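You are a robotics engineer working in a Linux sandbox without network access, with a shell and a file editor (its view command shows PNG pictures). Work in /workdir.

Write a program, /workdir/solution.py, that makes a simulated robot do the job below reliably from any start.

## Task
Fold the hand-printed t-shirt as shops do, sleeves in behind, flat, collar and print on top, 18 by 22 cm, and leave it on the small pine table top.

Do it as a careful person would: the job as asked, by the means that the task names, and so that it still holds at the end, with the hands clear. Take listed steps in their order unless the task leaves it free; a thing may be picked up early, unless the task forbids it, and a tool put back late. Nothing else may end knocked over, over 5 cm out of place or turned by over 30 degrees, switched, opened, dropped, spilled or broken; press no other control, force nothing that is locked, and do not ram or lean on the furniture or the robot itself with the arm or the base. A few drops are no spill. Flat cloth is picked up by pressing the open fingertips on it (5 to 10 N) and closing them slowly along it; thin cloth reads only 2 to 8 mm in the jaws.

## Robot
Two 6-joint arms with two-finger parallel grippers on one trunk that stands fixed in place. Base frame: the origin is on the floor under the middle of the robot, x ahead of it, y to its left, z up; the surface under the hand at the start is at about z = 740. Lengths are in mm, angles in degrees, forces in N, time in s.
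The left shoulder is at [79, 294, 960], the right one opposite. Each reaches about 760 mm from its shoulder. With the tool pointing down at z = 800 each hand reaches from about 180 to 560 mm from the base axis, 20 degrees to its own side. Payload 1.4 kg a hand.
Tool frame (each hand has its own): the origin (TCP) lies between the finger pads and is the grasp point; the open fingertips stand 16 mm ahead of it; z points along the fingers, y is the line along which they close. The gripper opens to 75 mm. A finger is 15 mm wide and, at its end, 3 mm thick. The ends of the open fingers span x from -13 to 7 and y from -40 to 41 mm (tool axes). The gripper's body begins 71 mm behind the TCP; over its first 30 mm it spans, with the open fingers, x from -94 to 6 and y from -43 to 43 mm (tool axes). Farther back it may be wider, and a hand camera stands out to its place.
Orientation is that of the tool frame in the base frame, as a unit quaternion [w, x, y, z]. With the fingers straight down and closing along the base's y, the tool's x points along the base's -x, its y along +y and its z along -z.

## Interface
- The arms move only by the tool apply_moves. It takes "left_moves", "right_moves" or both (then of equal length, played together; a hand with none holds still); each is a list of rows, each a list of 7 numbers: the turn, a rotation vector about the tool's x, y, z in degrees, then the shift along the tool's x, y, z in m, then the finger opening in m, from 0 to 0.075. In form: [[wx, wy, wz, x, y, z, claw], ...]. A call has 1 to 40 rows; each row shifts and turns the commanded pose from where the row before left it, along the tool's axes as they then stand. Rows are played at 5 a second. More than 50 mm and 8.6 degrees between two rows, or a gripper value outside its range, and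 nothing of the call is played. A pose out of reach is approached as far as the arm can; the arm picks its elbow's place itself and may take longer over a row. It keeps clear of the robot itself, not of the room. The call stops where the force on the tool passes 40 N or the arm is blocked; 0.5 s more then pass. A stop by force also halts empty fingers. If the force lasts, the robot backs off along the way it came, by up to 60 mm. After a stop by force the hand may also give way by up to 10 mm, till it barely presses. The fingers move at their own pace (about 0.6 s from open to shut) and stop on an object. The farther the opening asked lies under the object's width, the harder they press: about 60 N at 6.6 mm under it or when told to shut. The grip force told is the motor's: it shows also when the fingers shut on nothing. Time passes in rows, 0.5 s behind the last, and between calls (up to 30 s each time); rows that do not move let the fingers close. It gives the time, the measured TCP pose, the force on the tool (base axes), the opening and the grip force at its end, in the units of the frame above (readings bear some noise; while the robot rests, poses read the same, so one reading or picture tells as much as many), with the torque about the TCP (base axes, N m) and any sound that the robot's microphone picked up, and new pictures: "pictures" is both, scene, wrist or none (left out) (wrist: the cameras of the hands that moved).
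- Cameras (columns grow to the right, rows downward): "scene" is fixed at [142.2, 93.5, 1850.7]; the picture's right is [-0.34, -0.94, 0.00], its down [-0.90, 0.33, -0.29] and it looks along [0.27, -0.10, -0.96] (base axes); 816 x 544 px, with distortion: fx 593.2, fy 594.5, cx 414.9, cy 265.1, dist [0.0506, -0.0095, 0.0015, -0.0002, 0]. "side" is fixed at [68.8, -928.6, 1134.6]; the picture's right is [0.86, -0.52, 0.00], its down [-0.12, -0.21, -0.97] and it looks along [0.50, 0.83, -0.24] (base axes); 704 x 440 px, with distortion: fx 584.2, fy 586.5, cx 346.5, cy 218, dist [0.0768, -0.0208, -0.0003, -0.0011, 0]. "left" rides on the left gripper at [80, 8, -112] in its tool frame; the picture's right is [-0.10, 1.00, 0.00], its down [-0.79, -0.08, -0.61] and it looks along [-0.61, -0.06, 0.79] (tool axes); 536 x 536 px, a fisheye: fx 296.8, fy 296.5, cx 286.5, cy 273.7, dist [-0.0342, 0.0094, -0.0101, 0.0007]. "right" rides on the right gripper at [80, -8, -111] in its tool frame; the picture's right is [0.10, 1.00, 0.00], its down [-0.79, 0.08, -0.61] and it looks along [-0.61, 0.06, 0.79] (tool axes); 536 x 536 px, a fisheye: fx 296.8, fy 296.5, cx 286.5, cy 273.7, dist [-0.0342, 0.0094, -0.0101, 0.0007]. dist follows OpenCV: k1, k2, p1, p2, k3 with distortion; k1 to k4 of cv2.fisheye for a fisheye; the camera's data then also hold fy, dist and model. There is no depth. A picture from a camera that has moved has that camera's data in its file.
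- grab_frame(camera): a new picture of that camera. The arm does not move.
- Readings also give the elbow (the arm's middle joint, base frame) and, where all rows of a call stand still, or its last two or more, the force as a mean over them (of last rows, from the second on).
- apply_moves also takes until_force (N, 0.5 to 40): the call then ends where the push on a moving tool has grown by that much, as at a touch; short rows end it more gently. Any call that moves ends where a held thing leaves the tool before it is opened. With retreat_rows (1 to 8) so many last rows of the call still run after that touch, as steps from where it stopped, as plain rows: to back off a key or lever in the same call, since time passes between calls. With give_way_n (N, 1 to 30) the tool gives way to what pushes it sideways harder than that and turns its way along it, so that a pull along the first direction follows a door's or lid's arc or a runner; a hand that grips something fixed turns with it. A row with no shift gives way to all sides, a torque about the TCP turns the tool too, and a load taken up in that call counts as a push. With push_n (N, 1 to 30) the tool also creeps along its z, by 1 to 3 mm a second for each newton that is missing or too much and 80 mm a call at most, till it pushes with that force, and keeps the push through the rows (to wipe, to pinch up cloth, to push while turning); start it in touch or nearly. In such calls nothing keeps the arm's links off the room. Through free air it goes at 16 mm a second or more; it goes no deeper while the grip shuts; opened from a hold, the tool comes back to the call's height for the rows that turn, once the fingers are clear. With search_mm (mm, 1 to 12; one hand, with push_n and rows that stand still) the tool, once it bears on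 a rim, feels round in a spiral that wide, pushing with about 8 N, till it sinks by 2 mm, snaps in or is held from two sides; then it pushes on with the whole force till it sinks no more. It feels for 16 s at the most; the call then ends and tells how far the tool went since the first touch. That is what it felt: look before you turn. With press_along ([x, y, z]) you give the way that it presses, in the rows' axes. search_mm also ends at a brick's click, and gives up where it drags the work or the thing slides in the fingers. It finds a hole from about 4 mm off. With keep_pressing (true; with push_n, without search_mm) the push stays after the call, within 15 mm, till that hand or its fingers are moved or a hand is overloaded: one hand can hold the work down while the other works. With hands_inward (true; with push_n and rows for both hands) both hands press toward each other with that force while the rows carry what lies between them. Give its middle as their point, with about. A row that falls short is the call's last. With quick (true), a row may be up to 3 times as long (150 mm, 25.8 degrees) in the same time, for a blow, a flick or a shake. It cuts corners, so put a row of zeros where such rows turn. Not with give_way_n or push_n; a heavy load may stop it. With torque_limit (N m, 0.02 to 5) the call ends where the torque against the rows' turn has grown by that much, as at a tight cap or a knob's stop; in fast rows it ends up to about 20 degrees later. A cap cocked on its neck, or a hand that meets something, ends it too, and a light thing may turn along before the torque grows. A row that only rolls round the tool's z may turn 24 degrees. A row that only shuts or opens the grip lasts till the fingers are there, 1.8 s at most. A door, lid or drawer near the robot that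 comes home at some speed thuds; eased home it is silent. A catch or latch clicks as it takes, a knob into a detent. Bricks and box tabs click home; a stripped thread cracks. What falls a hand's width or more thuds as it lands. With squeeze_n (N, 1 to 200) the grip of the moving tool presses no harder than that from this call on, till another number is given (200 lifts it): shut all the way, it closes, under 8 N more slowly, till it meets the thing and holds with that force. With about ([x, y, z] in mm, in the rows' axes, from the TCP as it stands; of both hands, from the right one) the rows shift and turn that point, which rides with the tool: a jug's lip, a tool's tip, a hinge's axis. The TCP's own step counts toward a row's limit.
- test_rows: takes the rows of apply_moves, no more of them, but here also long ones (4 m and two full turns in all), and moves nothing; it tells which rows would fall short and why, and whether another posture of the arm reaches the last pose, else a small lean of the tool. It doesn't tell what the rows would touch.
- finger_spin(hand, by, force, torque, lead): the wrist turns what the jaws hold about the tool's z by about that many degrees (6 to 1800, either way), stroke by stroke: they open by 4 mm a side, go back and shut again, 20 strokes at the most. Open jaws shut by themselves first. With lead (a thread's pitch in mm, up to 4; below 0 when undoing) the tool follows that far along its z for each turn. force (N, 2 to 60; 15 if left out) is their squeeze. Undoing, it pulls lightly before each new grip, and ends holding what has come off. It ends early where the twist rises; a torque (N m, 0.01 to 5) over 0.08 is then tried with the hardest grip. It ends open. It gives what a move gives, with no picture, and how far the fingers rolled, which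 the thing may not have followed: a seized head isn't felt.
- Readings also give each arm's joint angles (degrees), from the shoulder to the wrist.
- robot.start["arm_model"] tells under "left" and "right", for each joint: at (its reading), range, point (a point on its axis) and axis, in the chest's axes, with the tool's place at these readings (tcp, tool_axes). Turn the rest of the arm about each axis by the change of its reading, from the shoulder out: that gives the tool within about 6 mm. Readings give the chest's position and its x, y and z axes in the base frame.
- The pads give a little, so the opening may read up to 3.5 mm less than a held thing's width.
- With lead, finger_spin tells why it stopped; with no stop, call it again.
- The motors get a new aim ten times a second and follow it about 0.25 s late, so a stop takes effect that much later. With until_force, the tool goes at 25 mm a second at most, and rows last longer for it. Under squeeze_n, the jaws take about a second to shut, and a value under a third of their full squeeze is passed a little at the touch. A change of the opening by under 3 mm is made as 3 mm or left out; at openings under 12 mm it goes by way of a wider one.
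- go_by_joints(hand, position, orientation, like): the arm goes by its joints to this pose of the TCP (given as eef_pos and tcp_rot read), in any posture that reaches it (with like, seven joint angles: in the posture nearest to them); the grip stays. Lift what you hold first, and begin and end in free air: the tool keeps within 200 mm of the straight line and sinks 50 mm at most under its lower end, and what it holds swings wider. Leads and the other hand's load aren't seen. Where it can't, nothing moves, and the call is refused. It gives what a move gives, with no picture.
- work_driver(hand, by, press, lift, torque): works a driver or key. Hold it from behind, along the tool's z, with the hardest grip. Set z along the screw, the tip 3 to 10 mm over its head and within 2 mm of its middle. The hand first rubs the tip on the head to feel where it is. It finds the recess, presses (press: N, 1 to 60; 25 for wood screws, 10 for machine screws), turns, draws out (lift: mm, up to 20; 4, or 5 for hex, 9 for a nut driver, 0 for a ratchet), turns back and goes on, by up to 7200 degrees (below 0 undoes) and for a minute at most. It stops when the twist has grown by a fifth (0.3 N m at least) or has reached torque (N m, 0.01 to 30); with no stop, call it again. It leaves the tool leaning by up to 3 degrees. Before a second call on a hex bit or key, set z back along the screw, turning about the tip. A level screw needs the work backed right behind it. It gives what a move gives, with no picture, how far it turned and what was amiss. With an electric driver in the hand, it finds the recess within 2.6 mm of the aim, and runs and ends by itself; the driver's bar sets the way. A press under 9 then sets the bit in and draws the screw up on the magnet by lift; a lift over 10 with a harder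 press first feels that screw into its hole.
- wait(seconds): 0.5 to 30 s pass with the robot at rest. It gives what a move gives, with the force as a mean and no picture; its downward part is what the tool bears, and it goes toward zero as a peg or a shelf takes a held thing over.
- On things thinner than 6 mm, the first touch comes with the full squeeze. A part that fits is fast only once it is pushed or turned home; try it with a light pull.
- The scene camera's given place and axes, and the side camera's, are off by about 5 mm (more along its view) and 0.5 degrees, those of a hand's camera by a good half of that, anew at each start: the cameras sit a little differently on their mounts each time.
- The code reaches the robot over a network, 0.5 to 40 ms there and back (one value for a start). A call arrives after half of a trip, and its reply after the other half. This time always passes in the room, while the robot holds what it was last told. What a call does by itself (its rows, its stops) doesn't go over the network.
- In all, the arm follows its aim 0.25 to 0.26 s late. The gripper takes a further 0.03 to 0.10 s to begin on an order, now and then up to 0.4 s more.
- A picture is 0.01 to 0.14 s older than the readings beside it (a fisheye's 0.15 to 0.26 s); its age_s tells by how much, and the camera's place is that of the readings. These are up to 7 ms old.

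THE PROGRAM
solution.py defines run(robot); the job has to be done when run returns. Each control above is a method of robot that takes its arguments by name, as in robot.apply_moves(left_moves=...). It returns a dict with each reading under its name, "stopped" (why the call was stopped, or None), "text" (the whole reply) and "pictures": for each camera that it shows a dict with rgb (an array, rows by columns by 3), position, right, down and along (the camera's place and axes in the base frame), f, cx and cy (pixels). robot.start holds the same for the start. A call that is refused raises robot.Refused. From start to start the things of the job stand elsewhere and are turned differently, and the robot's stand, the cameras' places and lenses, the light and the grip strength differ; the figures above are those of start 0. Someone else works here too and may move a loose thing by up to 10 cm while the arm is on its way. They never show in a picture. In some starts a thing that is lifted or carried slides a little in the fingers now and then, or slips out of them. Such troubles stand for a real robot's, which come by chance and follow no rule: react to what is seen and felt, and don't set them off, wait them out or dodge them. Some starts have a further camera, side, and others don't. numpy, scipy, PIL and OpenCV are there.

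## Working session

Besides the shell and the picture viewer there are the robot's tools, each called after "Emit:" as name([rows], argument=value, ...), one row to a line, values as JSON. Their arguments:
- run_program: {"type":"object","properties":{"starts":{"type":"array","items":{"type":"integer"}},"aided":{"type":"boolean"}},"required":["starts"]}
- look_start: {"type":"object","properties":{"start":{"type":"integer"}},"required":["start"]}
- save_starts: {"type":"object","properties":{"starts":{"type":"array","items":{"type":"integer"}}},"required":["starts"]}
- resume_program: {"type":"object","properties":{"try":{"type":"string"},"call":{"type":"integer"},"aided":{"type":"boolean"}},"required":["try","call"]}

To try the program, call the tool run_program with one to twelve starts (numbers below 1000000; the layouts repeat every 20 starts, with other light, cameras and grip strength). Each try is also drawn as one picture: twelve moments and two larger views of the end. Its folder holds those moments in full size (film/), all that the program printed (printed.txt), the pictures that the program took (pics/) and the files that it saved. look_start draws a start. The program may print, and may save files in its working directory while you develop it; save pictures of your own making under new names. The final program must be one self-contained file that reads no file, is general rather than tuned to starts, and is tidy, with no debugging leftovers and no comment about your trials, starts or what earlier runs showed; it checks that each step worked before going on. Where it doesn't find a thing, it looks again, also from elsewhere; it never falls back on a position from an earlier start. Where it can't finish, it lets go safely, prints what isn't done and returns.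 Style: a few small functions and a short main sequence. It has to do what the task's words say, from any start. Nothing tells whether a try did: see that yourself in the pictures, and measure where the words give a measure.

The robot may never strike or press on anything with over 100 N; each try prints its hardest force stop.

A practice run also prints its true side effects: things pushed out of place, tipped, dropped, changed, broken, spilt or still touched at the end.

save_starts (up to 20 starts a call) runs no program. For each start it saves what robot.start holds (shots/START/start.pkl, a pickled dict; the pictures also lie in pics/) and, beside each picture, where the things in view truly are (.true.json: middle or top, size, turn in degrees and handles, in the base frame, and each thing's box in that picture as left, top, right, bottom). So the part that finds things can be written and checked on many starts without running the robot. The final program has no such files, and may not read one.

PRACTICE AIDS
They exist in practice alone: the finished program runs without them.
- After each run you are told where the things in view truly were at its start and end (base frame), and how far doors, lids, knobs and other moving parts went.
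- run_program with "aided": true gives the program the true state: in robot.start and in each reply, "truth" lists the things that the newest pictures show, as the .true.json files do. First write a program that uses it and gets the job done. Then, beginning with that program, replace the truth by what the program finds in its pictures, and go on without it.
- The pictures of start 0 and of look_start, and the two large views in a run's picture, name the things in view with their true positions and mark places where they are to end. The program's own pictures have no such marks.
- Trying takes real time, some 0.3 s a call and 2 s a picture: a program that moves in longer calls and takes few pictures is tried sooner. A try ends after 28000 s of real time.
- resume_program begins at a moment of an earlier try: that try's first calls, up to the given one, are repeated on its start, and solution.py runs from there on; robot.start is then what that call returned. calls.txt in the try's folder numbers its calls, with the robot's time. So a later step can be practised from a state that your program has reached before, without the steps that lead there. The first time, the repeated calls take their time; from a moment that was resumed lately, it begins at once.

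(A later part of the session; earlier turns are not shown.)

```bash
cd /workdir && wc -l dev/p_*.py && cat dev/p_head.py && cat dev/p_job.py
```

```text
   46 dev/p_dbg.py
   83 dev/p_head.py
  335 dev/p_job.py
  209 dev/p_move.py
  343 dev/p_see.py
   54 dev/p_slide.py
 1070 total
"""Shop-fold a t-shirt that lies back up on the table.

Each side is laid over the back with its sleeve, and then the chest over the hem. Before each fold
the shirt is slid to where both hands reach it, and after each step it is looked at again.

Lengths are in mm, angles in degrees and forces in N. Places on the shirt are (u, v): u runs from
the middle of the hem to the collar, v across it to the left.
"""
from collections import namedtuple
from contextlib import suppress
from functools import partial

import cv2
import numpy as np
from scipy import ndimage
from scipy.optimize import least_squares
from scipy.spatial.transform import Rotation

Pose = namedtuple("Pose", "tip rot gap")
Grip = namedtuple("Grip", "outer inward opening rot")    # where the outer finger starts, and the way it closes
Hold = namedtuple("Hold", "u v pulled yaw")    # the point of the cloth in a hand, and how far the pinch pulled it out
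Place = namedtuple("Place", "middle heading spots swerve lean back", defaults=[0, 0, 0])
SideFold = namedtuple("SideFold", "side bite dip allowance sweep_height")

# The job
WIDTH, LENGTH, TOLERANCE = 180.0, 220.0, 20
PRINT_REACH = 117    # how far from the last fold the print shows when nothing lies on it
TABLE_Z = 740.0
WORK_MIDDLE = np.array([450.0, -70.0])
OVERHANG_X = 220    # cloth is looked for from here on, even if the table begins farther off
GRID_ORIGIN, GRID_SHAPE = np.array([50.0, -750.0]), (900, 1300)    # top view, 1 mm a pixel

# The robot
HANDS = ("left", "right")
SIDE = {"left": 1, "right": -1}
SHOULDER = {"left": np.array([60.0, 300.0]), "right": np.array([60.0, -300.0])}
TIP = np.array([-3.0, 0.0, 16.0])    # middle of the fingertips, tool axes
CAMERA_END = np.array([105.0, 0.0, -112.0])    # outer end of a hand's camera, tool axes
STAND_FRONT, STAND_TOP = 145, 890    # with room to spare
PARK, LOOKOUT = np.array([200.0, 520.0, 1000.0]), np.array([300.0, 120.0, 1040.0])    # of the left hand
EASY_STRETCH, MAX_STRETCH = 492, 503
MAX_TILT, MAX_PINCH_TILT = 36, 20
STIFFNESS = 0.7    # of an arm, N per mm
FIRST_LEEWAY = np.array([10, 10, 10, 4, 4, 4.0])    # how far a hand may be from its readings: shift, turn
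LATER_LEEWAY = np.array([6, 6, 6, 1, 1, 1.0])
SLIDE_FORCE, PINCH_FORCE, PAT_FORCE = 2, 7.5, 8

# The side folds, for which the left hand takes the hem and the right one the cuff. The outer finger
# starts at bite from the cloth's corner; dip rolls it down where the arm's give would lift it.
FIRST_SIDE = SideFold(side=-1, bite={"left": (0, -5), "right": (4.5, 0)}, dip={"left": 0, "right": 0},
                      allowance={"left": 3, "right": 6}, sweep_height={"left": 17, "right": 15})
SECOND_SIDE = SideFold(side=1, bite={"left": (0, -5), "right": (8, -3)}, dip={"left": 0, "right": 3},
                       allowance={"left": -15, "right": -7}, sweep_height={"left": 21, "right": 19})
HEM_U = 30
OUTWARD = {"left": 90, "right": 76}    # headings on the shirt: square to the body's edge, and down the sleeve
OPENING = {"left": 30, "right": 33}
LET_GO_ANGLE = {"left": 140, "right": 160}    # of the swing about the crease
SLACK = {"left": 14, "right": 24}    # given to the cloth late in that swing, so that it drags nothing
RUN_UP = {"left": 22, "right": 32}
SWEEP_LINES = ({"left": 8, "right": -12}, {"right": -34})    # along u, from where the hands held the cloth

# The last fold
SHOULDER_BITE = {"left": (10, 8), "right": (-7, -13)}    # from the strip's upper corners
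LIFT_X, LIFT_HEIGHT = 275, 230
LAY_ANGLES, LAY_ASIDE = (90, 160), (-20, -3)    # the swing about the crease, and its v at either end
SPREAD, FOLD_ALLOWANCE = 4, 12
RELEASE_GAP, FOLLOW_THROUGH = 24, np.array([-50, 0, -10])
STROKE_HEIGHTS = (33, 29, 25)
STROKE_LEAN = {"left": -80, "right": 30}
PATS = ((90, 68), (-18, 68), (28, 55), (-25, 34), (100, 34))


class Trouble(Exception):
    """The job cannot go on."""


class Mishap(Trouble):
    """A step went wrong, but may be tried again."""


class Slip(Mishap):
    """The cloth has left a hand."""



# ---------------------------------------------------------------- handling the cloth

def see(arms, read, table=True):
    """Read a sight of the shirt, taken with the hands aside; failing that, look again, also with the hands' cameras."""
    for camera in ("scene", "scene", *HANDS):
        arms.park()
        if camera in HANDS:
            arms.move({camera: Pose(LOOKOUT * [1, SIDE[camera], 1], tool(0, 15), 75)}, pictures="none")
        try:
            return read(Sight(arms.picture(camera), TABLE_Z + 3, table))
        except Trouble as trouble:
            print(f"In the {camera} camera's picture, {trouble}.")
    raise Trouble("the shirt was not found as it should lie")


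def look(arms, shirt):
    """See where the shirt lies now, and that it has the shape it should have."""
    see(arms, shirt.locate, shirt.table)


def set_down(arms, shirt, pose_at, hover, low, force):
    """Bring both hands down on the cloth along pose_at(hand, height).

    They check their aim at the height hover, and feel their way from low on.
    """
    def poses(height):
        return {hand: arms.within_reach(hand, pose_at(hand, height)) for hand in HANDS}

    arms.move(poses(100))
    arms.move(poses(hover), step=25, pictures="wrist")
    if shirt.sight.outdated_by(arms.picture("scene")):
        raise Mishap("the shirt has been moved")
    for hand in HANDS:
        arms.calibrate(hand, shirt.sight)
    arms.steer({hand: [pose] for hand, pose in poses(low).items()})
    arms.touch(force)


def slide(arms, shirt, place):
    """Press the shut hands on the shirt near its leading edges, and slide it to a place."""
    start, middle = shirt.frame, np.array([shirt.length / 2, 0])
    turn, shift = wrapped(place.heading - start.heading), place.middle - start.world(middle)

    def spot(hand, share):
        way = start.world(middle) + share * shift + [place.swerve * np.sin(np.pi * share), 0]
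        return Frame.placing(middle, way, start.heading + share * turn).world(place.spots[hand])

    def pose(hand, share, height, lead=0.0):
        yaw = turn * (share - 0.5) / 2 - 62 * SIDE[hand]
        return arms.reaching(hand, above(spot(hand, share) + lead, height), yaw, int(place.lean * share ** 2))

    log("slide", place.middle, place.heading)  #DBG
    set_down(arms, shirt, lambda hand, height: pose(hand, 0, height), 80, 14, SLIDE_FORCE)
    off = {hand: arms.actual(hand).tip[:2] - spot(hand, 0) for hand in HANDS}
    travel = max(np.linalg.norm(spot(hand, 1) - spot(hand, 0)) for hand in HANDS)
    shares = np.linspace(0, 1, 3 + int(travel / 14))[1:]
    for part in np.array_split(shares, 1 + len(shares) // 6) + [1 - place.back * np.array([0, 0.5, 1, 1])]:
        arms.press({hand: [pose(hand, share, arms.aimed(hand).tip[2] - TABLE_Z, off[hand] + arms.lag(hand)[:2])
                           for share in part] for hand in HANDS}, SLIDE_FORCE)
    shirt.frame = Frame.placing(middle, place.middle, place.heading)
    look(arms, shirt)


def pinch(arms, shirt, grips, follow, thickness):
    """Pinch up cloth of this thickness with both hands, and give where each inner finger truly came down.

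    While a hand shuts, it moves inward by the share follow of half its opening.
    """
    half = {hand: grip.inward * grip.opening / 2 for hand, grip in grips.items()}

    def pose(hand, height):
        return Pose(above(grips[hand].outer + half[hand], height), grips[hand].rot, grips[hand].opening)

    def closing(hand, share):
        aim = arms.aimed(hand)
        return Pose(aim.tip + np.r_[half[hand], 0] * follow * share, aim.rot, grips[hand].opening * (1 - share))

    set_down(arms, shirt, pose, 30, 8, PINCH_FORCE)
    arms.press({hand: [arms.aimed(hand)] for hand in HANDS}, PINCH_FORCE, pictures="wrist")
    for hand in HANDS:
        arms.calibrate(hand, shirt.sight)
        log("   miss", hand, arms.actual(hand).tip - pose(hand, 0).tip, "stretch", stretch(hand, arms.read(hand)), "tilt", np.degrees(np.arccos(-arms.actual(hand).rot.apply([0, 0, 1])[2])))  #DBG
        arms.level(hand, thickness)
    inner = {hand: arms.actual(hand).tip[:2] + half[hand] for hand in HANDS}
    arms.press({hand: [closing(hand, share) for share in (0.3, 0.55, 1, 1, 1, 1)] for hand in HANDS}, PINCH_FORCE)
    log("   GAPS", [arms.read(hand).gap for hand in HANDS]); snap(arms, *HANDS)  #DBG
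    if len(shirt.folded_sides) in FORCED: FORCED.remove(len(shirt.folded_sides)); raise Mishap("forced")  #DBG
    if min(arms.read(hand).gap for hand in HANDS) < 0.7 * thickness:
        raise Mishap("a hand did not catch the cloth")
    return inner


def lift(arms, paths, **options):
    """Carry the pinched cloth up along paths; should it slip from a hand, the other one puts it back."""
    try:
        arms.follow(paths, **options)
    except Slip:
        arms.move({hand: poses[0] for hand, poses in paths.items()}, step=25)
        raise


def lay(arms, paths, **options):
    """Carry the pinched cloth down to the ends of paths, even if it slips from a hand on the way."""
    with suppress(Slip):
        arms.follow(paths, **options)
    with suppress(Slip):
        arms.follow({hand: [poses[-1]] * 2 for hand, poses in paths.items()}, **options)


def sweep(arms, strokes, heights, pose_at):
    """Stroke with shut fingers from one place to another, low over the cloth, which unrolls a curled edge."""
    def pose(hand, share, rise=0):
        start, end = strokes[hand]
        return pose_at(hand, above(start + share * (end - start), heights[hand] + rise))

    arms.rise(max(heights.values()) + 50)
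    arms.follow({hand: [pose(hand, 0, rise) for rise in (55, 30, 30)] for hand in strokes})
    for rise in (10, 0):
        arms.steer({hand: [pose(hand, 0, rise)] * 2 for hand in strokes})
    for shares in ((0.15, 0.3), (0.45, 0.6), (0.8, 1, 1)):
        arms.steer({hand: [pose(hand, share) for share in shares] for hand in strokes})
    # Backing off takes the pull off a cuff that a finger may have got into.
    back = {hand: 1 - 20 / np.linalg.norm(end - start) for hand, (start, end) in strokes.items()}
    arms.steer({hand: [pose(hand, back[hand], rise) for rise in (10, 35)] for hand in strokes})


def let_go(arms):
    """Lift the hands off the table, open them and take them up."""
    with suppress(Slip):
        arms.rise(25)
    arms.rise(25, gap=40)
    arms.rise(115)


# ---------------------------------------------------------------- folding

def take_side(arms, shirt, fold):
    """Pinch up one side at its hem and its cuff; gives each hand's Hold, with v counted towards that side."""
    frame = shirt.frame.towards(fold.side)
    edges = {"left": np.array([HEM_U, shirt.edge(HEM_U, fold.side)]),
             "right": frame.local(shirt.corner(OUTWARD["right"] * fold.side, 200))}
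    grips, yaws = {}, {}
    for hand in HANDS:
        outer, inward = frame.world(edges[hand] + fold.bite[hand]), -unit(OUTWARD[hand]) @ frame.axes
        yaws[hand] = closing_yaw(hand, outer, heading_of(inward))
        dip = Rotation.from_rotvec(fold.dip[hand] * np.cross([*inward, 0], [0, 0, 1]), degrees=True)
        grips[hand] = Grip(outer, inward, OPENING[hand],
                           dip * arms.pinching(hand, outer + inward * OPENING[hand] / 2, yaws[hand]))
    holds = {}
    for hand, inner in pinch(arms, shirt, grips, follow=1, thickness=1).items():
        u, v = frame.local(inner)
        pleat = max(0, shirt.reach[hand] - edges[hand][1] - 4)
        holds[hand] = Hold(u, v + pleat, frame.local(arms.actual(hand).tip[:2])[1] - v, yaws[hand])
    return holds


def fold_side(arms, shirt, fold):
    """Swing one side with its sleeve over onto the back, and stroke it flat."""
    holds = take_side(arms, shirt, fold)
    frame = shirt.frame.towards(fold.side)
    crease = {hand: shirt.next_crease(holds[hand].u) + fold.allowance[hand] for hand in HANDS}
    log("   crease", np.array(list(crease.values())), np.array(list(holds.values())).ravel())  #DBG

    def place(hand, v, du=0):
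        return frame.world([holds[hand].u + du, v + holds[hand].pulled])

    def pose_at(hand, tip):
        return arms.reaching(hand, tip, holds[hand].yaw)

    def swing(hand, share):
        angle = share * LET_GO_ANGLE[hand]
        radius = holds[hand].v - crease[hand] - SLACK[hand] * max(0, (angle - 90) / 60)
        across, up = unit(angle)
        height = radius * up + (16 * up ** 0.5 if angle < 90 else 8 + 8 * up ** 3)
        return pose_at(hand, above(place(hand, crease[hand] + radius * across), height))

    shares = np.linspace(0, 1, 14)
    lift(arms, {hand: [swing(hand, share) for share in shares[1:9]] for hand in HANDS})
    lay(arms, {hand: [swing(hand, share) for share in shares[9:]] for hand in HANDS})
    arms.follow({hand: [arms.aimed(hand)._replace(gap=65)] * 3 for hand in HANDS})
    start = {hand: frame.local(arms.actual(hand).tip[:2])[1] - holds[hand].pulled + RUN_UP[hand] for hand in HANDS}
    end = {hand: 2 * crease[hand] - shirt.reach[hand] + 12 for hand in HANDS}
    for lines in SWEEP_LINES:
        strokes = {hand: (place(hand, start[hand], du), place(hand, end[hand], du)) for hand, du in lines.items()}
        sweep(arms, strokes, fold.sweep_height, pose_at)
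    shirt.note_fold(fold.side)
    look(arms, shirt)


def facing_inward(hand, heading):
    """The turn of a hand that closes along a heading, its body leaning away from the other hand."""
    return tool(heading + 90 * SIDE[hand], 20, heading + 90 * SIDE[hand])


def take_shoulders(arms, shirt):
    """Pinch up the folded strip at its upper corners; gives half the distance between the hands."""
    corners = {hand: shirt.corner(-55 * SIDE[hand], 70) for hand in HANDS}
    heading = heading_of(corners["right"] - corners["left"]) - 90
    grips = {hand: Grip(Frame(corners[hand], heading).world(SHOULDER_BITE[hand]), -unit(heading), 40,
                        facing_inward(hand, heading)) for hand in HANDS}
    shirt.follow_lower_half()
    log("   shoulders", heading, shirt.frame.heading)  #DBG
    pinch(arms, shirt, grips, follow=0.5, thickness=2)
    return (grips["right"].outer - grips["left"].outer) @ unit(heading + 90) / 2


def fold_in_half(arms, shirt):
    """Lift the strip by its shoulders, which draws the hem within reach, and lay the chest over onto the hem."""
    span = take_shoulders(arms, shirt) + SPREAD

    def paths(way, gap=0):
        return {hand: [Pose(above(shirt.frame.world([u, v - SIDE[hand] * span]), height),
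                            facing_inward(hand, shirt.frame.heading), gap) for u, v, height in way] for hand in HANDS}

    taken, aside = np.mean([shirt.frame.local(arms.actual(hand).tip[:2]) for hand in HANDS], axis=0)
    drawn = shirt.frame.world([taken, 0])[0] - LIFT_X
    lift(arms, paths([(taken + drawn * share ** 2 - 30 * np.sin(np.pi * share), aside * (1 - share), LIFT_HEIGHT * share)
                      for share in [*np.linspace(0, 1, 9)[1:], 1, 1]]), step=25)
    snap(arms, "side")  #DBG
    shirt.follow_hem(arms.picture("scene"), drawn + 0.6 * LIFT_HEIGHT)
    log("   hem", shirt.frame.origin, shirt.frame.heading)  #DBG
    crease, radius = LENGTH + FOLD_ALLOWANCE, shirt.length - 70 - LENGTH
    way = [(crease + (radius - (angle - 90) / 6) * unit(angle)[0], aside, 15 + (radius - 7) * unit(angle)[1])
           for angle, aside in zip(np.linspace(*LAY_ANGLES, 8), np.linspace(*LAY_ASIDE, 8))]
    lay(arms, paths(way), step=25)
    snap(arms, "side")  #DBG
    # Going on with the fingers just open tips the collar over, which would else stay curled back.
    arms.follow(paths([way[-1]] * 3, RELEASE_GAP))
    arms.follow(paths([way[-1] + share * FOLLOW_THROUGH for share in (0.3, 0.6, 1, 1)], RELEASE_GAP))
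    snap(arms, "side")  #DBG


def over_packet(arms, packet, hand, tip):
    """The pose of a shut hand over the folded shirt, leaning so that the arms keep apart."""
    rot = tool(-62 * SIDE[hand], 32, packet.frame.heading + 180 + STROKE_LEAN[hand])
    return arms.within_reach(hand, Pose(tip, rot, 0))


def stroke_collar(arms, packet, height):
    """Stroke the folded shirt from its fold to beyond its collar."""
    strokes = {hand: packet.frame.world([[u, -58 * SIDE[hand]] for u in (packet.length - 50, -15)]) for hand in HANDS}
    sweep(arms, strokes, dict.fromkeys(HANDS, height), partial(over_packet, arms, packet))


def pat(arms, packet):
    """Press the folded shirt flat."""
    for u, v in PATS:
        def poses(*heights):
            spots = {hand: packet.frame.world([u % packet.length, -v * SIDE[hand]]) for hand in HANDS}
            return {hand: [over_packet(arms, packet, hand, above(spots[hand], height)) for height in heights]
                    for hand in HANDS}

        arms.rise(80)
        arms.follow(poses(80, 50, 50))
        arms.steer(poses(10))
        arms.press({hand: [arms.aimed(hand)] * 8 for hand in HANDS}, PAT_FORCE)
        arms.rise(100); arms.robot.wait(seconds=1); snap(arms, "scene")  #DBG


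def finish(arms, shirt):
    """Stroke the folded shirt till its collar lies clear of the print, pat it flat and check its size."""
    def measure():
        packet = see(arms, Packet, shirt.table)
        log("PACKET", packet.width, packet.length, packet.print_reach); snap(arms, "side", "scene")  #DBG
        return packet

    def work_on(packet, step, *args):
        if abs(wrapped(packet.frame.heading - shirt.frame.heading)) > 35:
            return packet
        with suppress(Mishap):
            step(arms, packet, *args)
        return measure()

    packet = measure()
    for height in STROKE_HEIGHTS:
        packet = work_on(packet, stroke_collar, height)
        if packet.print_reach > PRINT_REACH:
            break
    else:
        raise Trouble("the collar and the print do not lie flat on top")
    packet = work_on(packet, pat)
    print(f"The folded shirt measures {packet.width:.0f} by {packet.length:.0f} mm.")
    if max(abs(packet.width - WIDTH), abs(packet.length - LENGTH)) > TOLERANCE:
        raise Trouble("the folded shirt is not of the size asked for")


# ---------------------------------------------------------------- the job

def work_places(shirt):
    """Where the shirt has to lie for each fold so that both hands reach, and by which spots it is slid there."""
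    x, y = shirt.frame.world([shirt.length / 2, 0])
    top, half, front = shirt.length, shirt.reach["left"], shirt.table_front
    return (Place([max(np.clip(x, 465, 490), front + 242), np.clip(y, -130, -50)], -70,
                  {"left": [50, half - 26], "right": [top - 106, 16 - half]}),
            Place([max(322, front + 78), -115], -91, {"left": [25, -43], "right": [top - 56, -43]}),
            Place([max(250, front + 10) + top / 2, 25], -170, {"left": [125, 62], "right": [top - 56, -58]},
                  swerve=max(0, front - 235), lean=28, back=0.07))


def work_at(arms, shirt, place, make_fold, *args):
    """Bring the shirt to a place and make a fold there, starting over after a mishap."""
    for _ in range(6):
        try:
            off = np.linalg.norm(shirt.frame.world([shirt.length / 2, 0]) - place.middle)
            if off < 45 and abs(wrapped(shirt.frame.heading - place.heading)) < 20:
                return make_fold(arms, shirt, *args)
            slide(arms, shirt, place)
        except Mishap as mishap:
            print(f"Trying again: {mishap}.")
            log("MISHAP", mishap); snap(arms, *HANDS)  #DBG
            let_go(arms)
            look(arms, shirt)
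    raise Trouble("a fold failed time after time")


def run(robot):
    arms = Arms(robot)
    try:
        shirt = see(arms, Shirt)
        vary(shirt)  #DBG
        first, second, last = work_places(shirt)
        work_at(arms, shirt, first, fold_side, FIRST_SIDE)
        work_at(arms, shirt, second, fold_side, SECOND_SIDE)
        work_at(arms, shirt, last, fold_in_half)
        finish(arms, shirt)
    except (Trouble, robot.Refused) as trouble:
        print(f"Not done: {trouble}.")
        log("TROUBLE", trouble); snap(arms, "side", "scene")  #DBG
        with suppress(Trouble, robot.Refused):
            let_go(arms)
            arms.park()
    except Exception:  #DBG
        import traceback; log("CRASH", traceback.format_exc())  #DBG
```

```bash
cd /workdir && cat dev/p_see.py && cat dev/p_move.py && cat dev/build.py && cat dev/p_dbg.py
```

```text
# ---------------------------------------------------------------- seeing

def project(camera, points):
    """Pixels of base-frame points."""
    axes = np.array([camera["right"], camera["down"], camera["along"]])
    x, y, z = np.moveaxis((points - camera["position"]) @ axes.T, -1, 0)
    k = camera["dist"]
    if camera["model"] == "fisheye":
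        r = np.hypot(x, y) + 1e-9
        t = np.arctan2(r, z)
        scale = t * np.polyval([k[3], k[2], k[1], k[0], 1], t * t) / r
        a, b = x * scale, y * scale
    else:
        x, y = x / z, y / z
        r2 = x * x + y * y
        scale = np.polyval([k[4], k[1], k[0], 1], r2)
        a = x * scale + 2 * k[2] * x * y + k[3] * (r2 + 2 * x * x)
        b = y * scale + 2 * k[3] * x * y + k[2] * (r2 + 2 * y * y)
    return np.stack([camera["f"] * a + camera["cx"], camera["fy"] * b + camera["cy"]], -1)


def fisheye_rays(camera, pixels):
    """Base-frame directions of a hand camera's pixels."""
    a = (pixels[:, 0] - camera["cx"]) / camera["f"]
    b = (pixels[:, 1] - camera["cy"]) / camera["fy"]
    k, bent = camera["dist"], np.hypot(a, b) + 1e-9
    t = bent
    for _ in range(8):
        t = bent / np.polyval([k[3], k[2], k[1], k[0], 1], t * t)
    local = np.stack([np.sin(t) * a / bent, np.sin(t) * b / bent, np.cos(t)], -1)
    return local @ np.array([camera["right"], camera["down"], camera["along"]])


def top_view(camera, z):
    """The picture laid onto the level plane at height z; black where it shows nothing."""
    x, y = np.indices(GRID_SHAPE) + GRID_ORIGIN[:, None, None]
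    pixels = project(camera, np.dstack([x, y, np.full(GRID_SHAPE, z)])).astype(np.float32)
    return cv2.remap(np.ascontiguousarray(camera["rgb"]), pixels[..., 0], pixels[..., 1], cv2.INTER_LINEAR)


def paleness(rgb):
    """Blue over red, which is low on wood and high on the cloth, and the red itself."""
    rgb = cv2.GaussianBlur(rgb.astype(np.float32), (0, 0), 1.0)
    return (rgb[..., 2] + 2) / (rgb[..., 0] + 2), rgb[..., 0]


def split_level(values):
    """The paleness that parts wood from cloth."""
    return cv2.threshold(np.clip(values * 200, 0, 255).astype(np.uint8), 0, 255, cv2.THRESH_OTSU)[0] / 200


def disc(radius):
    return cv2.getStructuringElement(cv2.MORPH_ELLIPSE, (2 * radius + 1, 2 * radius + 1))


def grown(mask, radius):
    """A mask widened by radius, or narrowed where that is below 0."""
    change = cv2.dilate if radius > 0 else cv2.erode
    return change(mask.astype(np.uint8), disc(abs(radius))) > 0


def signed_distance(mask):
    """Distance from a mask's outline, above 0 inside it."""
    inside, outside = (cv2.distanceTransform(m.astype(np.uint8), cv2.DIST_L2, cv2.DIST_MASK_PRECISE)
                       for m in (mask, ~mask))
    return cv2.GaussianBlur(np.where(mask, inside - 0.5, 0.5 - outside).astype(float), (0, 0), 1.0)


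def sample(grid, points):
    """Values of a top-view array at base-frame points."""
    return ndimage.map_coordinates(grid, (points[:, :2] - GRID_ORIGIN).T, order=1, mode="nearest")


def extent(mask):
    """The rows at which a mask's columns mostly begin and end."""
    return int(np.median(mask.argmax(axis=0))), len(mask) - int(np.percentile(mask[::-1].argmax(axis=0), 25))


class Sight:
    """The shirt as a camera shows it: the pale patch that wood surrounds, on the table top if that is known."""

    def __init__(self, camera, z, table=True):
        self.z, self.rgb = z, top_view(camera, z)
        pale, red = paleness(self.rgb)
        shown = grown(self.rgb.any(axis=2), -3)
        lit = shown & (red > 0.5 * np.percentile(red[shown], 90))
        self.level = split_level(pale[lit])
        self.wood = lit & table & (pale < self.level)
        labels, _ = ndimage.label(grown(grown(lit & table & (pale >= self.level), -4), 4))
        best, self.mask = 0, None
        for label in np.nonzero(np.bincount(labels.ravel())[1:] > 8000)[0] + 1:
            patch = ndimage.binary_fill_holes(labels == label)
            share = self.wood[grown(patch, 12) & ~grown(patch, 6) & table].mean()
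            off = np.linalg.norm(np.argwhere(patch).mean(axis=0) + GRID_ORIGIN - WORK_MIDDLE)
            score = share ** 4 * patch.sum() / (1 + (off / 200) ** 2)
            if share > 0.6 and score > best:
                best, self.mask = score, patch
        if self.mask is None:
            raise Trouble("the shirt is not in view")
        self.points = np.argwhere(self.mask) + GRID_ORIGIN
        self.depth = signed_distance(self.mask)
        self.clear = grown(grown(self.wood | self.mask, 5), -12)
        self.outline = np.argwhere(self.mask & ~grown(self.mask, -1) & self.clear) + GRID_ORIGIN

    def table(self):
        """The table top that the shirt lies on, as a mask, and the x of its near edge."""
        green = cv2.GaussianBlur(self.rgb[..., 1], (0, 0), 3)
        ring = self.wood & grown(self.mask, 30)
        top = grown(self.mask, 8) | (self.wood & (green > 0.75 * np.median(green[ring])))
        labels, _ = ndimage.label(grown(grown(top, -6), 6))
        top = labels == np.bincount(labels[self.mask]).argmax()
        near, far = extent(top[:, self.mask.any(axis=0)])
        right, left = extent(top[self.mask.any(axis=1)].T)
        top[:], top[min(near + 3, int(OVERHANG_X - GRID_ORIGIN[0])):far - 3, right + 3:left - 3] = False, True
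        return top, near + GRID_ORIGIN[0]

    def cloth_and_wood(self, camera):
        """Where a newer picture plainly shows cloth, and where wood; the arms are neither."""
        pale, red = paleness(top_view(camera, self.z))
        before = self.rgb[..., 0]
        return ((pale >= self.level) & (red > 0.75 * np.median(before[self.mask])),
                (pale < self.level) & (red > 0.6 * np.median(before[self.wood])))

    def outdated_by(self, camera):
        """Whether a newer picture shows wood where the cloth was."""
        _, wood = self.cloth_and_wood(camera)
        log("bare", round(100 * wood[(self.depth > 7) & (self.depth < 14)].mean(), 1))  #DBG
        return wood[(self.depth > 7) & (self.depth < 14)].mean() > 0.08


def unit(angle):
    return np.array([np.cos(np.radians(angle)), np.sin(np.radians(angle))])


def heading_of(direction):
    return np.degrees(np.arctan2(direction[1], direction[0]))


def wrapped(angle):
    return (angle + 180) % 360 - 180


class Frame:
    """Where the shirt lies: the middle of its hem and the heading from there to the collar."""

    def __init__(self, origin, heading, side=1):
        self.origin, self.heading = np.array(origin, float), heading
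        self.axes = np.array([unit(heading), unit(heading + 90 * side)])

    def towards(self, side):
        """This frame with v counted towards one side."""
        return Frame(self.origin, self.heading, side)

    def world(self, uv):
        return self.origin + np.asarray(uv) @ self.axes

    def local(self, xy):
        return (np.asarray(xy) - self.origin) @ self.axes.T

    @classmethod
    def placing(cls, uv, xy, heading):
        """The frame with this heading that puts the shirt's point uv at xy."""
        return cls(np.asarray(xy) - cls((0, 0), heading).world(uv), heading)


def open_shirt_frame(sight):
    """The frame of a shirt that lies open: its line of symmetry, towards the wider end."""
    middle = sight.points.mean(axis=0)

    def mirror_misses(x):
        frame = Frame(middle + x[1] * unit(x[0] + 90), x[0])
        return sample(sight.depth, frame.world(frame.local(sight.outline[::4]) * [1, -1]))

    heading = min(np.arange(0, 180, 3.0), key=lambda a: np.abs(mirror_misses([a, 0])).mean())
    heading, aside = least_squares(mirror_misses, [heading, 0], loss="soft_l1").x
    middle += aside * unit(heading + 90)
    u, v = Frame(middle, heading).local(sight.points).T
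    if u[np.abs(v).argmax()] < 0:
        heading, u = heading + 180, -u
    return Frame(middle + np.percentile(u, 0.2) * unit(heading), wrapped(heading))


class Shirt:
    """The measures of the open shirt and its table, taken once, and its frame as last seen."""

    def __init__(self, sight):
        self.frame = open_shirt_frame(sight)
        points = self.frame.local(sight.points)
        u, v = points[:, 0], np.abs(points[:, 1])
        if not (350 < u.max() < 550 and 180 < v.max() < 300):
            raise Trouble("no open shirt is in view")
        self.length = u.max()
        self.reach = {"left": np.percentile(v[u < 0.4 * self.length], 99.5), "right": v.max()}    # of body and sleeve
        self.pattern = Frame((200, -100), 0)
        flat = np.zeros(GRID_SHAPE, np.uint8)
        for side in (1, -1):
            flat[tuple(np.round(self.pattern.world(points * [1, side]) - GRID_ORIGIN).astype(int).T)] = 1
        self.depth = signed_distance(grown(grown(flat, 2), -2))
        self.sight, self.folded_sides, self.crease = sight, [], None
        self.table, self.table_front = sight.table()

    def inside(self, uv, crease):
        """How far points lie inside the outline, with the folded sides creased that far from the middle."""
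        depth = sample(self.depth, self.pattern.world(uv))
        for side in self.folded_sides:
            depth = np.minimum(depth, crease - side * uv[:, 1])
        return depth

    def locate(self, sight):
        """Fit the frame to a new sight, whose outline has to be the expected one."""
        def misses(x):
            return self.inside(Frame(x[:2], x[2]).local(sight.outline[::3]), self.crease or x[3])

        grid = np.argwhere(np.ones((100, 120))) * 5.0 - [20, 300]
        middle = grid[self.inside(grid, WIDTH / 2) > 0].mean(axis=0)
        guesses = [Frame.placing(middle, sight.points.mean(axis=0), self.frame.heading + turn) for turn in (0, -25, 25)]
        best = min((least_squares(misses, [*guess.origin, guess.heading, WIDTH / 2], loss="soft_l1", f_scale=2)
                    for guess in guesses), key=lambda fit: fit.cost)
        log_look(self, sight, best)  #DBG
        if np.percentile(np.abs(best.fun), 95) > 22 + 6 * len(self.folded_sides):
            raise Trouble("the shirt does not lie flat in the shape it should have")
        self.sight, self.frame, self.crease = sight, Frame(best.x[:2], best.x[2]), self.crease or best.x[3]

    def note_fold(self, side):
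        self.folded_sides, self.crease = [*self.folded_sides, side], None

    def edge(self, u, side):
        """How far from the middle the cloth reaches to one side, at this distance from the hem."""
        points = self.frame.local(self.sight.points)
        return np.percentile(side * points[np.abs(points[:, 0] - u) < 8, 1], 99.5)

    def corner(self, heading, within):
        """Where the corner lies that points along a heading on the shirt, within this distance of its top."""
        points = self.frame.local(self.sight.points)
        points = points[points[:, 0] > points[:, 0].max() - within]
        outward = points @ unit(heading)
        return self.frame.world(points[outward > outward.max() - 3].mean(axis=0))

    def next_crease(self, u):
        """How far from the middle the next side has to be creased, for the strip to get its width."""
        return np.clip(WIDTH - self.edge(u, self.folded_sides[0]), 80, 100) if self.folded_sides else WIDTH / 2

    def follow_lower_half(self):
        """Set the frame along the lower half of the folded strip, which may lie bent."""
        u = self.frame.local(self.sight.points)[:, 0]
        low, high = (self.sight.points[np.abs(u - middle) < 30].mean(axis=0) for middle in (60, 200))
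        self.frame = Frame.placing([60, 0], low, heading_of(high - low))

    def follow_hem(self, camera, expected):
        """Set the frame at the hem, after the folded strip was dragged by about the expected length."""
        cloth, wood = self.sight.cloth_and_wood(camera)
        points = self.frame.local(np.argwhere(grown(cloth, 1) & grown(wood, 1))[::2] + GRID_ORIGIN)
        half = (self.edge(40, 1) + self.edge(40, -1)) / 2
        guess = np.array([expected, (self.edge(expected, 1) - self.edge(expected, -1)) / 2, 0])

        def misses(x, points):
            u, v = Frame(x[:2], x[2]).local(points).T
            return np.minimum(u, half - np.abs(v))

        x, points = guess, points[points[:, 0] < expected + 80]
        for gate in (45, 20, 8):
            near = points[np.abs(misses(x, points)) < gate]
            x = least_squares(lambda y: np.r_[misses(y, near) / 3, (y - guess) / [12, 4, 3]], x, loss="soft_l1").x
        log("   hemfit", guess, x, len(near))  #DBG
        self.frame = Frame(self.frame.world(x[:2]), self.frame.heading + x[2])


class Packet:
    """The folded shirt: its frame (u runs towards the fold), its size, and how far from the fold its print shows."""

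    def __init__(self, sight):
        pale = paleness(sight.rgb)[0][sight.mask]
        blue = sight.points[pale > 1.3 * np.median(pale)]
        if len(blue) < 1000:
            raise Trouble("the print is not on top")
        middle, _, angle = cv2.minAreaRect(sight.points.astype(np.float32))
        heading = angle + 90 * round((heading_of(blue.mean(axis=0) - middle) - angle) / 90)
        self.length, self.width = np.ptp(Frame(middle, heading).local(sight.points), axis=0)
        self.frame = Frame.placing([self.length / 2, 0], middle, heading)
        self.print_reach = self.length - np.percentile(self.frame.local(blue)[:, 0], 1)


def cloth_edges(camera):
    """Pixels where cloth meets wood in a hand's picture, and their steps towards the cloth."""
    pale, red = paleness(camera["rgb"])
    lit = grown(red > 0.4 * np.percentile(red, 90), -3)
    cloth = pale > split_level(pale[lit])
    slope = np.dstack(np.gradient(cv2.GaussianBlur(pale, (0, 0), 1.2))[::-1])
    steep = np.linalg.norm(slope, axis=2)
    edge = cloth & ~grown(cloth, -1) & lit & (steep > 0.03)
    inward = slope[edge] / steep[edge][:, None]
    return (np.argwhere(edge)[:, ::-1] - 0.5 * inward)[::2], inward[::2]


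def match_outline(camera, pivot, sight, guess, leeway):
    """Shift and turn (about pivot) a hand's camera until the cloth's edges lie on the sight's outline.

    Gives these six numbers and how many edge pixels agree with them.
    """
    pixels, inward = cloth_edges(camera)
    rays, inner = fisheye_rays(camera, pixels), fisheye_rays(camera, pixels + inward)

    def hits(x, directions):
        turn = Rotation.from_rotvec(x[3:], degrees=True)
        eye, directions = pivot + x[:3] + turn.apply(camera["position"] - pivot), turn.apply(directions)
        return eye + directions * ((sight.z - eye[2]) / np.minimum(directions[:, 2:], -0.02))

    x = np.array(guess, float)
    for gate in (30, 15, 8, 4, 4):
        on, within = hits(x, rays), hits(x, inner)
        pixel = np.maximum(np.linalg.norm(within - on, axis=1), 0.6)
        miss = sample(sight.depth, on) / pixel
        use = (sample(sight.depth, within) / pixel - miss > 0.4) & (np.abs(miss) < gate) & (pixel < 4)
        use &= sample(sight.clear.astype(np.float32), on) > 0.5
        if use.sum() < 30:
            return np.array(guess, float), 0

        def misses(y):
            edge = sample(sight.depth, hits(y, rays[use])) / pixel[use]
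            return np.r_[0.25 * edge / (1 + (4 * edge / gate) ** 2) ** 0.25, (y - guess) / leeway]

        x = least_squares(misses, x, max_nfev=20).x
    return x, int(use.sum())


def fingertip_offset(camera, tcp, rot, gap):
    """How far from their nominal place (tool axes) the hand's camera shows the fingertips."""
    red, found = cv2.GaussianBlur(camera["rgb"][..., 0].astype(np.float32), (0, 0), 0.7), []
    for side in (1, -1):
        nominal = np.array([5.0, side * (gap / 2 + 2), TIP[2]])
        column, row = np.round(project(camera, tcp + rot.apply(nominal))).astype(int) - 28
        window = red[row:row + 56, column:column + 56]
        low, high = np.percentile(window, 3), np.percentile(window[:10], 20)
        dark = np.argwhere(window < low + 0.35 * (high - low))
        if high < 2 * low or dark[:, 0].min() == 0:
            return None
        end = dark[dark[:, 0] < dark[:, 0].min() + 3]
        pixel = np.array([[column + end[:, 1].mean(), row + end[:, 0].min()]])
        ray, eye = rot.inv().apply(fisheye_rays(camera, pixel)[0]), rot.inv().apply(camera["position"] - tcp)
        found.append(eye + ray * (TIP[2] - eye[2]) / ray[2] - nominal)
    return np.mean(found, axis=0) if np.linalg.norm(found[0] - found[1]) < 4 else None



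# ---------------------------------------------------------------- moving

def above(xy, height):
    return np.array([xy[0], xy[1], TABLE_Z + height])


def tool(yaw, tilt=0.0, towards=0.0):
    """Fingers down and closing across the heading yaw, their ends swung out by tilt towards a heading."""
    swing = Rotation.from_rotvec(tilt * np.r_[unit(towards - 90), 0], degrees=True)
    return swing * Rotation.from_euler("yz", [180, yaw], degrees=True)


def closing_yaw(hand, xy, closing):
    """Of the two yaws that close the fingers along a heading, the one that faces away from the shoulder."""
    outward = heading_of(xy - SHOULDER[hand])
    return outward + (closing - outward) % 180 - 90


def stretch(hand, tcp):
    """How far the arm's two long links must span for a pose of the TCP."""
    wrist = tcp.tip - tcp.rot.apply([44, 0, 166])
    out, along = wrist[:2] - SHOULDER[hand], tcp.rot.apply([0, 0, 1])
    last = np.array([along[:2] @ out / np.linalg.norm(out), along[2]])
    return np.linalg.norm([np.linalg.norm(out) - 20, wrist[2] - 960] - 74 * last / np.linalg.norm(last))


def near_stand(tcp):
    """Whether the hand's camera would be close to the plate that the arms stand on."""
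    x, _, z = tcp.tip + tcp.rot.apply(CAMERA_END)
    return x < STAND_FRONT and z < STAND_TOP


def rows_between(start, end, count):
    """Rows of apply_moves that lead straight from one TCP pose to another."""
    turn = (start.rot.inv() * end.rot).as_rotvec() / count
    step = (end.tip - start.tip) / count / 1000
    return [[*np.degrees(turn), *(start.rot * Rotation.from_rotvec(k * turn)).inv().apply(step), end.gap / 1000]
            for k in range(count)]


class Arms:
    """Moves the fingertips to poses in the room, allowing for what the readings are off by."""

    def __init__(self, robot):
        self.robot, self.reply = robot, robot.start
        self.aim = {hand: self.read(hand) for hand in HANDS}
        self.error = {hand: np.zeros(6) for hand in HANDS}
        self.leeway = {hand: FIRST_LEEWAY for hand in HANDS}
        self.offsets = {hand: [] for hand in HANDS}
        for hand in HANDS:
            self.find_fingertips(hand)

    def read(self, hand):
        """The TCP as the readings give it."""
        w, *xyz = self.reply[hand + "_tcp_rot"]
        gap = float(np.clip(self.reply[hand + "_finger_gap"], 0, 75))
        return Pose(np.array(self.reply[hand + "_eef_pos"], float), Rotation.from_quat([*xyz, w]), gap)

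    def fingertips(self, hand):
        return TIP + np.median(self.offsets[hand] or [np.zeros(3)], axis=0)

    def in_room(self, hand, tcp):
        shift, turn = self.error[hand][:3], Rotation.from_rotvec(self.error[hand][3:], degrees=True)
        return Pose(tcp.tip + tcp.rot.apply(self.fingertips(hand)) + shift, turn * tcp.rot, tcp.gap)

    def in_readings(self, hand, pose):
        rot = Rotation.from_rotvec(-self.error[hand][3:], degrees=True) * pose.rot
        return Pose(pose.tip - self.error[hand][:3] - rot.apply(self.fingertips(hand)), rot, pose.gap)

    def actual(self, hand):
        return self.in_room(hand, self.read(hand))

    def aimed(self, hand):
        return self.in_room(hand, self.aim[hand])

    def lag(self, hand):
        """How far the fingertips are short of their aim."""
        return self.aimed(hand).tip - self.actual(hand).tip

    def reaching(self, hand, tip, yaw, least_tilt=0):
        """The most upright pose of the shut hand, with this yaw, that reaches a point."""
        for tilt in range(least_tilt, MAX_TILT + 1):
            pose = Pose(tip, tool(yaw, tilt, heading_of(tip[:2] - SHOULDER[hand])), 0)
            if stretch(hand, self.in_readings(hand, pose)) < EASY_STRETCH:
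                break
        return pose

    def pinching(self, hand, xy, yaw):
        """The most upright turn with this yaw, and both fingertips at one height, that reaches a place."""
        for tilt in range(MAX_PINCH_TILT + 1):
            pose = Pose(above(xy, 0), tool(yaw, tilt, yaw), 0)
            if stretch(hand, self.in_readings(hand, pose)) < EASY_STRETCH:
                break
        return pose.rot

    def within_reach(self, hand, pose):
        """A pose, drawn towards the shoulder as far as the arm's reach demands."""
        back = np.r_[-unit(heading_of(pose.tip[:2] - SHOULDER[hand])), 0]
        return pose._replace(tip=pose.tip + back * max(0, stretch(hand, self.in_readings(hand, pose)) - MAX_STRETCH))

    def follow(self, paths, step=45, **options):
        """Lead each hand through its list of poses; the lists are of one length."""
        rows = {hand: [] for hand in paths}
        for poses in zip(*paths.values()):
            ends = {hand: self.in_readings(hand, pose) for hand, pose in zip(paths, poses)}
            if any(near_stand(end) for end in ends.values()):
                raise Trouble("a hand would come too near the robot's stand")
            count = 1 + int(max(max(np.linalg.norm(end.tip - self.aim[hand].tip) / step,
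                                    np.degrees((self.aim[hand].rot.inv() * end.rot).magnitude()) / 8)
                                for hand, end in ends.items()))
            for hand, end in ends.items():
                rows[hand] += rows_between(self.aim[hand], end, count)
                self.aim[hand] = end
        if "pictures" in options:
            for hand in paths:
                rows[hand] += rows_between(self.aim[hand], self.aim[hand], 2)
        for first in range(0, len(rows[hand]), 40):
            moves = {hand + "_moves": np.array(rows[hand][first:first + 40]).tolist() for hand in paths}
            self.reply = self.robot.apply_moves(**moves, **options)
            log_call(self, paths, options)  #DBG
            stopped = self.reply["stopped"]
            if stopped or "short" in self.reply["text"]:
                self.aim.update({hand: self.read(hand)._replace(gap=self.aim[hand].gap) for hand in paths})
            if stopped:
                raise (Slip if "left the tool" in stopped else Mishap)(stopped)

    def move(self, poses, **options):
        self.follow({hand: [pose] for hand, pose in poses.items()}, **options)

    def steer(self, paths):
        """Follow paths, leading each hand by as much as it lags now."""
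        self.follow({hand: [pose._replace(tip=pose.tip + self.lag(hand)) for pose in poses]
                     for hand, poses in paths.items()}, step=25)

    def press(self, paths, force, **options):
        """Follow paths while the fingertips bear on the table."""
        down = np.mean([self.aim[hand].rot.inv().apply([0, 0, -1]) for hand in paths], axis=0)
        self.follow(paths, push_n=force, press_along=(down / np.linalg.norm(down)).tolist(), **options)
        for hand in paths:
            aim, along = self.aim[hand], self.aim[hand].rot.apply(down)
            crept = (self.read(hand).tip[2] - force / STIFFNESS - aim.tip[2]) / along[2]
            self.aim[hand] = aim._replace(tip=aim.tip + crept * along)

    def touch(self, force):
        """Let both hands sink till they bear on the cloth."""
        for _ in range(16):
            before = {hand: self.read(hand).tip[2] for hand in HANDS}
            self.press({hand: [self.aimed(hand)] * 3 for hand in HANDS}, force)
            if all(before[hand] - self.read(hand).tip[2] < 1.5 and self.actual(hand).tip[2] < TABLE_Z + 18
                   and self.reply[hand + "_wrist_force"][2] > 0.4 * force for hand in HANDS):
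                return
        raise Mishap("the hands did not come to bear on the table")

    def level(self, hand, height):
        """Take it that the fingertips are now at this height over the table."""
        self.error[hand][2] += TABLE_Z + height - self.actual(hand).tip[2]

    def find_fingertips(self, hand):
        tcp = self.read(hand)
        offset = fingertip_offset(self.reply["pictures"][hand], tcp.tip, tcp.rot, tcp.gap) if tcp.gap > 25 else None
        if offset is not None:
            self.offsets[hand].append(offset)

    def calibrate(self, hand, sight):
        """Find from the hand's newest picture where it truly is."""
        self.find_fingertips(hand)
        camera, tcp = self.reply["pictures"][hand], self.read(hand)
        pivot = tcp.tip + tcp.rot.apply(self.fingertips(hand))
        error, agreeing = match_outline(camera, pivot, sight, self.error[hand], self.leeway[hand])
        log("calibrate", hand, error, agreeing)  #DBG
        if agreeing:
            self.error[hand], self.leeway[hand] = error, LATER_LEEWAY

    def rise(self, height, gap=None):
        """Lift both hands straight up to at least this height over the table."""
        poses = {}
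        for hand in HANDS:
            aim, tip = self.aimed(hand), self.actual(hand).tip
            pose = Pose(above(tip, max(height, tip[2] - TABLE_Z)), aim.rot, aim.gap if gap is None else gap)
            poses[hand] = self.within_reach(hand, pose)
        self.move(poses, step=25)

    def go_aside(self, hand):
        """Send a hand to its resting place; tells whether it got there."""
        rest = Pose(PARK * [1, SIDE[hand], 1], tool(50 * SIDE[hand]), self.aim[hand].gap)
        with suppress(self.robot.Refused):
            self.reply = self.robot.go_by_joints(hand=hand, position=rest.tip.tolist(),
                                                 orientation=np.roll(rest.rot.as_quat(), 1).tolist())
        arrived = np.linalg.norm(self.read(hand).tip - rest.tip) < 40
        if not arrived: log("park failed", hand, self.reply["stopped"], self.reply["text"][:300])  #DBG
        self.aim[hand] = rest if arrived else self.read(hand)._replace(gap=rest.gap)
        return arrived

    def park(self):
        """Take the hands out of the scene camera's view of the table, the nearer one first."""
        self.rise(115)
        waiting = sorted(HANDS, key=lambda hand: self.read(hand).tip[0])
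        for _ in range(4):
            waiting = [hand for hand in waiting if not self.go_aside(hand)]
            if not waiting:
                return
            self.move({hand: self.aimed(hand)._replace(tip=self.actual(hand).tip + [-15, 45 * SIDE[hand], 25])
                       for hand in waiting})
        raise Trouble("the hands cannot be taken aside")

    def picture(self, camera):
        return self.robot.grab_frame(camera=camera)["pictures"][camera]
import sys; sys.path.insert(0,'/workdir/dev')
import geo, numpy as np
D='/workdir/dev/'
final='final' in sys.argv
job=[a for a in sys.argv[1:] if a!='final'] or ['p_job']
s=''.join(open(D+n+'.py').read() for n in ['p_head','p_see','p_move']+job)
if final:
    s=''.join(l for l in s.splitlines(True) if '#DBG' not in l)
else:
    L=[]
    for i in range(20):
        h,d,e=geo.frame(geo.truth(i)[1]); L.append([round(float(h[0])),round(float(h[1])),round(float(np.degrees(np.arctan2(d[1],d[0]))),1)])
    s+=open(D+'p_dbg.py').read().replace('@LAYOUTS@',str(L)).replace('@VARIANTS@',open(D+'variants.txt').read())
open('/workdir/solution.py','w').write(s); open(D+'sol.py','w').write(s); compile(s,'s','exec')


import time as _time
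np.set_printoptions(precision=1, suppress=True, linewidth=220)
_T0 = _time.time()
_N = [0]
def log(*a):
    with open("log.txt", "a") as f:
        print(*[round(x, 1) if isinstance(x, float) else x for x in a], file=f)
def log_call(arms, paths, options):
    r = arms.reply; _N[0] += 1
    log("[%d] t=%.1f real=%.0f %s stop=%s" % (_N[0], r["time"], _time.time() - _T0, {k: v for k, v in options.items() if k != 'press_along'}, r["stopped"]))
    if 'short' in r['text']: log('   TEXT', [l for l in r['text'].splitlines() if 'short' in l])
    for h in paths:
        a, c = arms.actual(h), arms.aimed(h)
        log("     ", h[0], "tip", a.tip, "off", a.tip - c.tip, np.degrees((a.rot * c.rot.inv()).as_rotvec()), "F", r[h + "_wrist_force"], "gap", r[h + "_finger_gap"])
def snap(arms, *cams):
    for c in cams:
        try: r = arms.robot.grab_frame(camera=c)
        except Exception: continue
        for t in r.get("truth") or []:
            if "shirt" in t["name"] and c == "scene": log("   truth", {k: v for k, v in t.items() if k not in ("name", "box")})
LAYOUTS = @LAYOUTS@
def layout(shirt):
    d = [np.linalg.norm(shirt.frame.origin - l[:2]) + 4 * abs(shirt.frame.heading - l[2]) for l in LAYOUTS]
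    return int(np.argmin(d))

def log_look(shirt, sight, best):
    import copy
    shirt = copy.copy(shirt); shirt.sight, shirt.frame = sight, Frame(best.x[:2], best.x[2]); stray = np.percentile(np.abs(best.fun), 95)
    us = (20, 120, 220, 320, 400)
    try: e = [round(shirt.edge(u, -1) + (shirt.edge(u, 1) if 1 in shirt.folded_sides else 0)) for u in us] if shirt.folded_sides else ""
    except Exception: e = "?"
    save_view(shirt.sight, shirt, "%d_%d" % (len(shirt.folded_sides), round(abs(shirt.frame.heading + 70) / 20)) if shirt.frame.heading > -130 else "turned")
    log("look", shirt.frame.origin, shirt.frame.heading, "stray", stray, e)
def vary(shirt):
    k = layout(shirt); log("layout", k, VARIANTS.get(k)); globals().update(VARIANTS.get(k, {}))
VARIANTS = @VARIANTS@

def save_view(sight, shirt, tag):
    F = shirt.frame if tag != "end" else Frame.placing([225, 0], sight.points.mean(axis=0), shirt.frame.heading + 180)
    uv = np.moveaxis(np.mgrid[480:-30:-1, 290:-290:-1], 0, -1)
    p = (F.world(uv) - GRID_ORIGIN).astype(np.float32)
    cv2.imwrite("view_%s.png" % tag, cv2.remap(sight.rgb[..., ::-1].copy(), p[..., 1], p[..., 0], cv2.INTER_LINEAR))

FORCED = []
```

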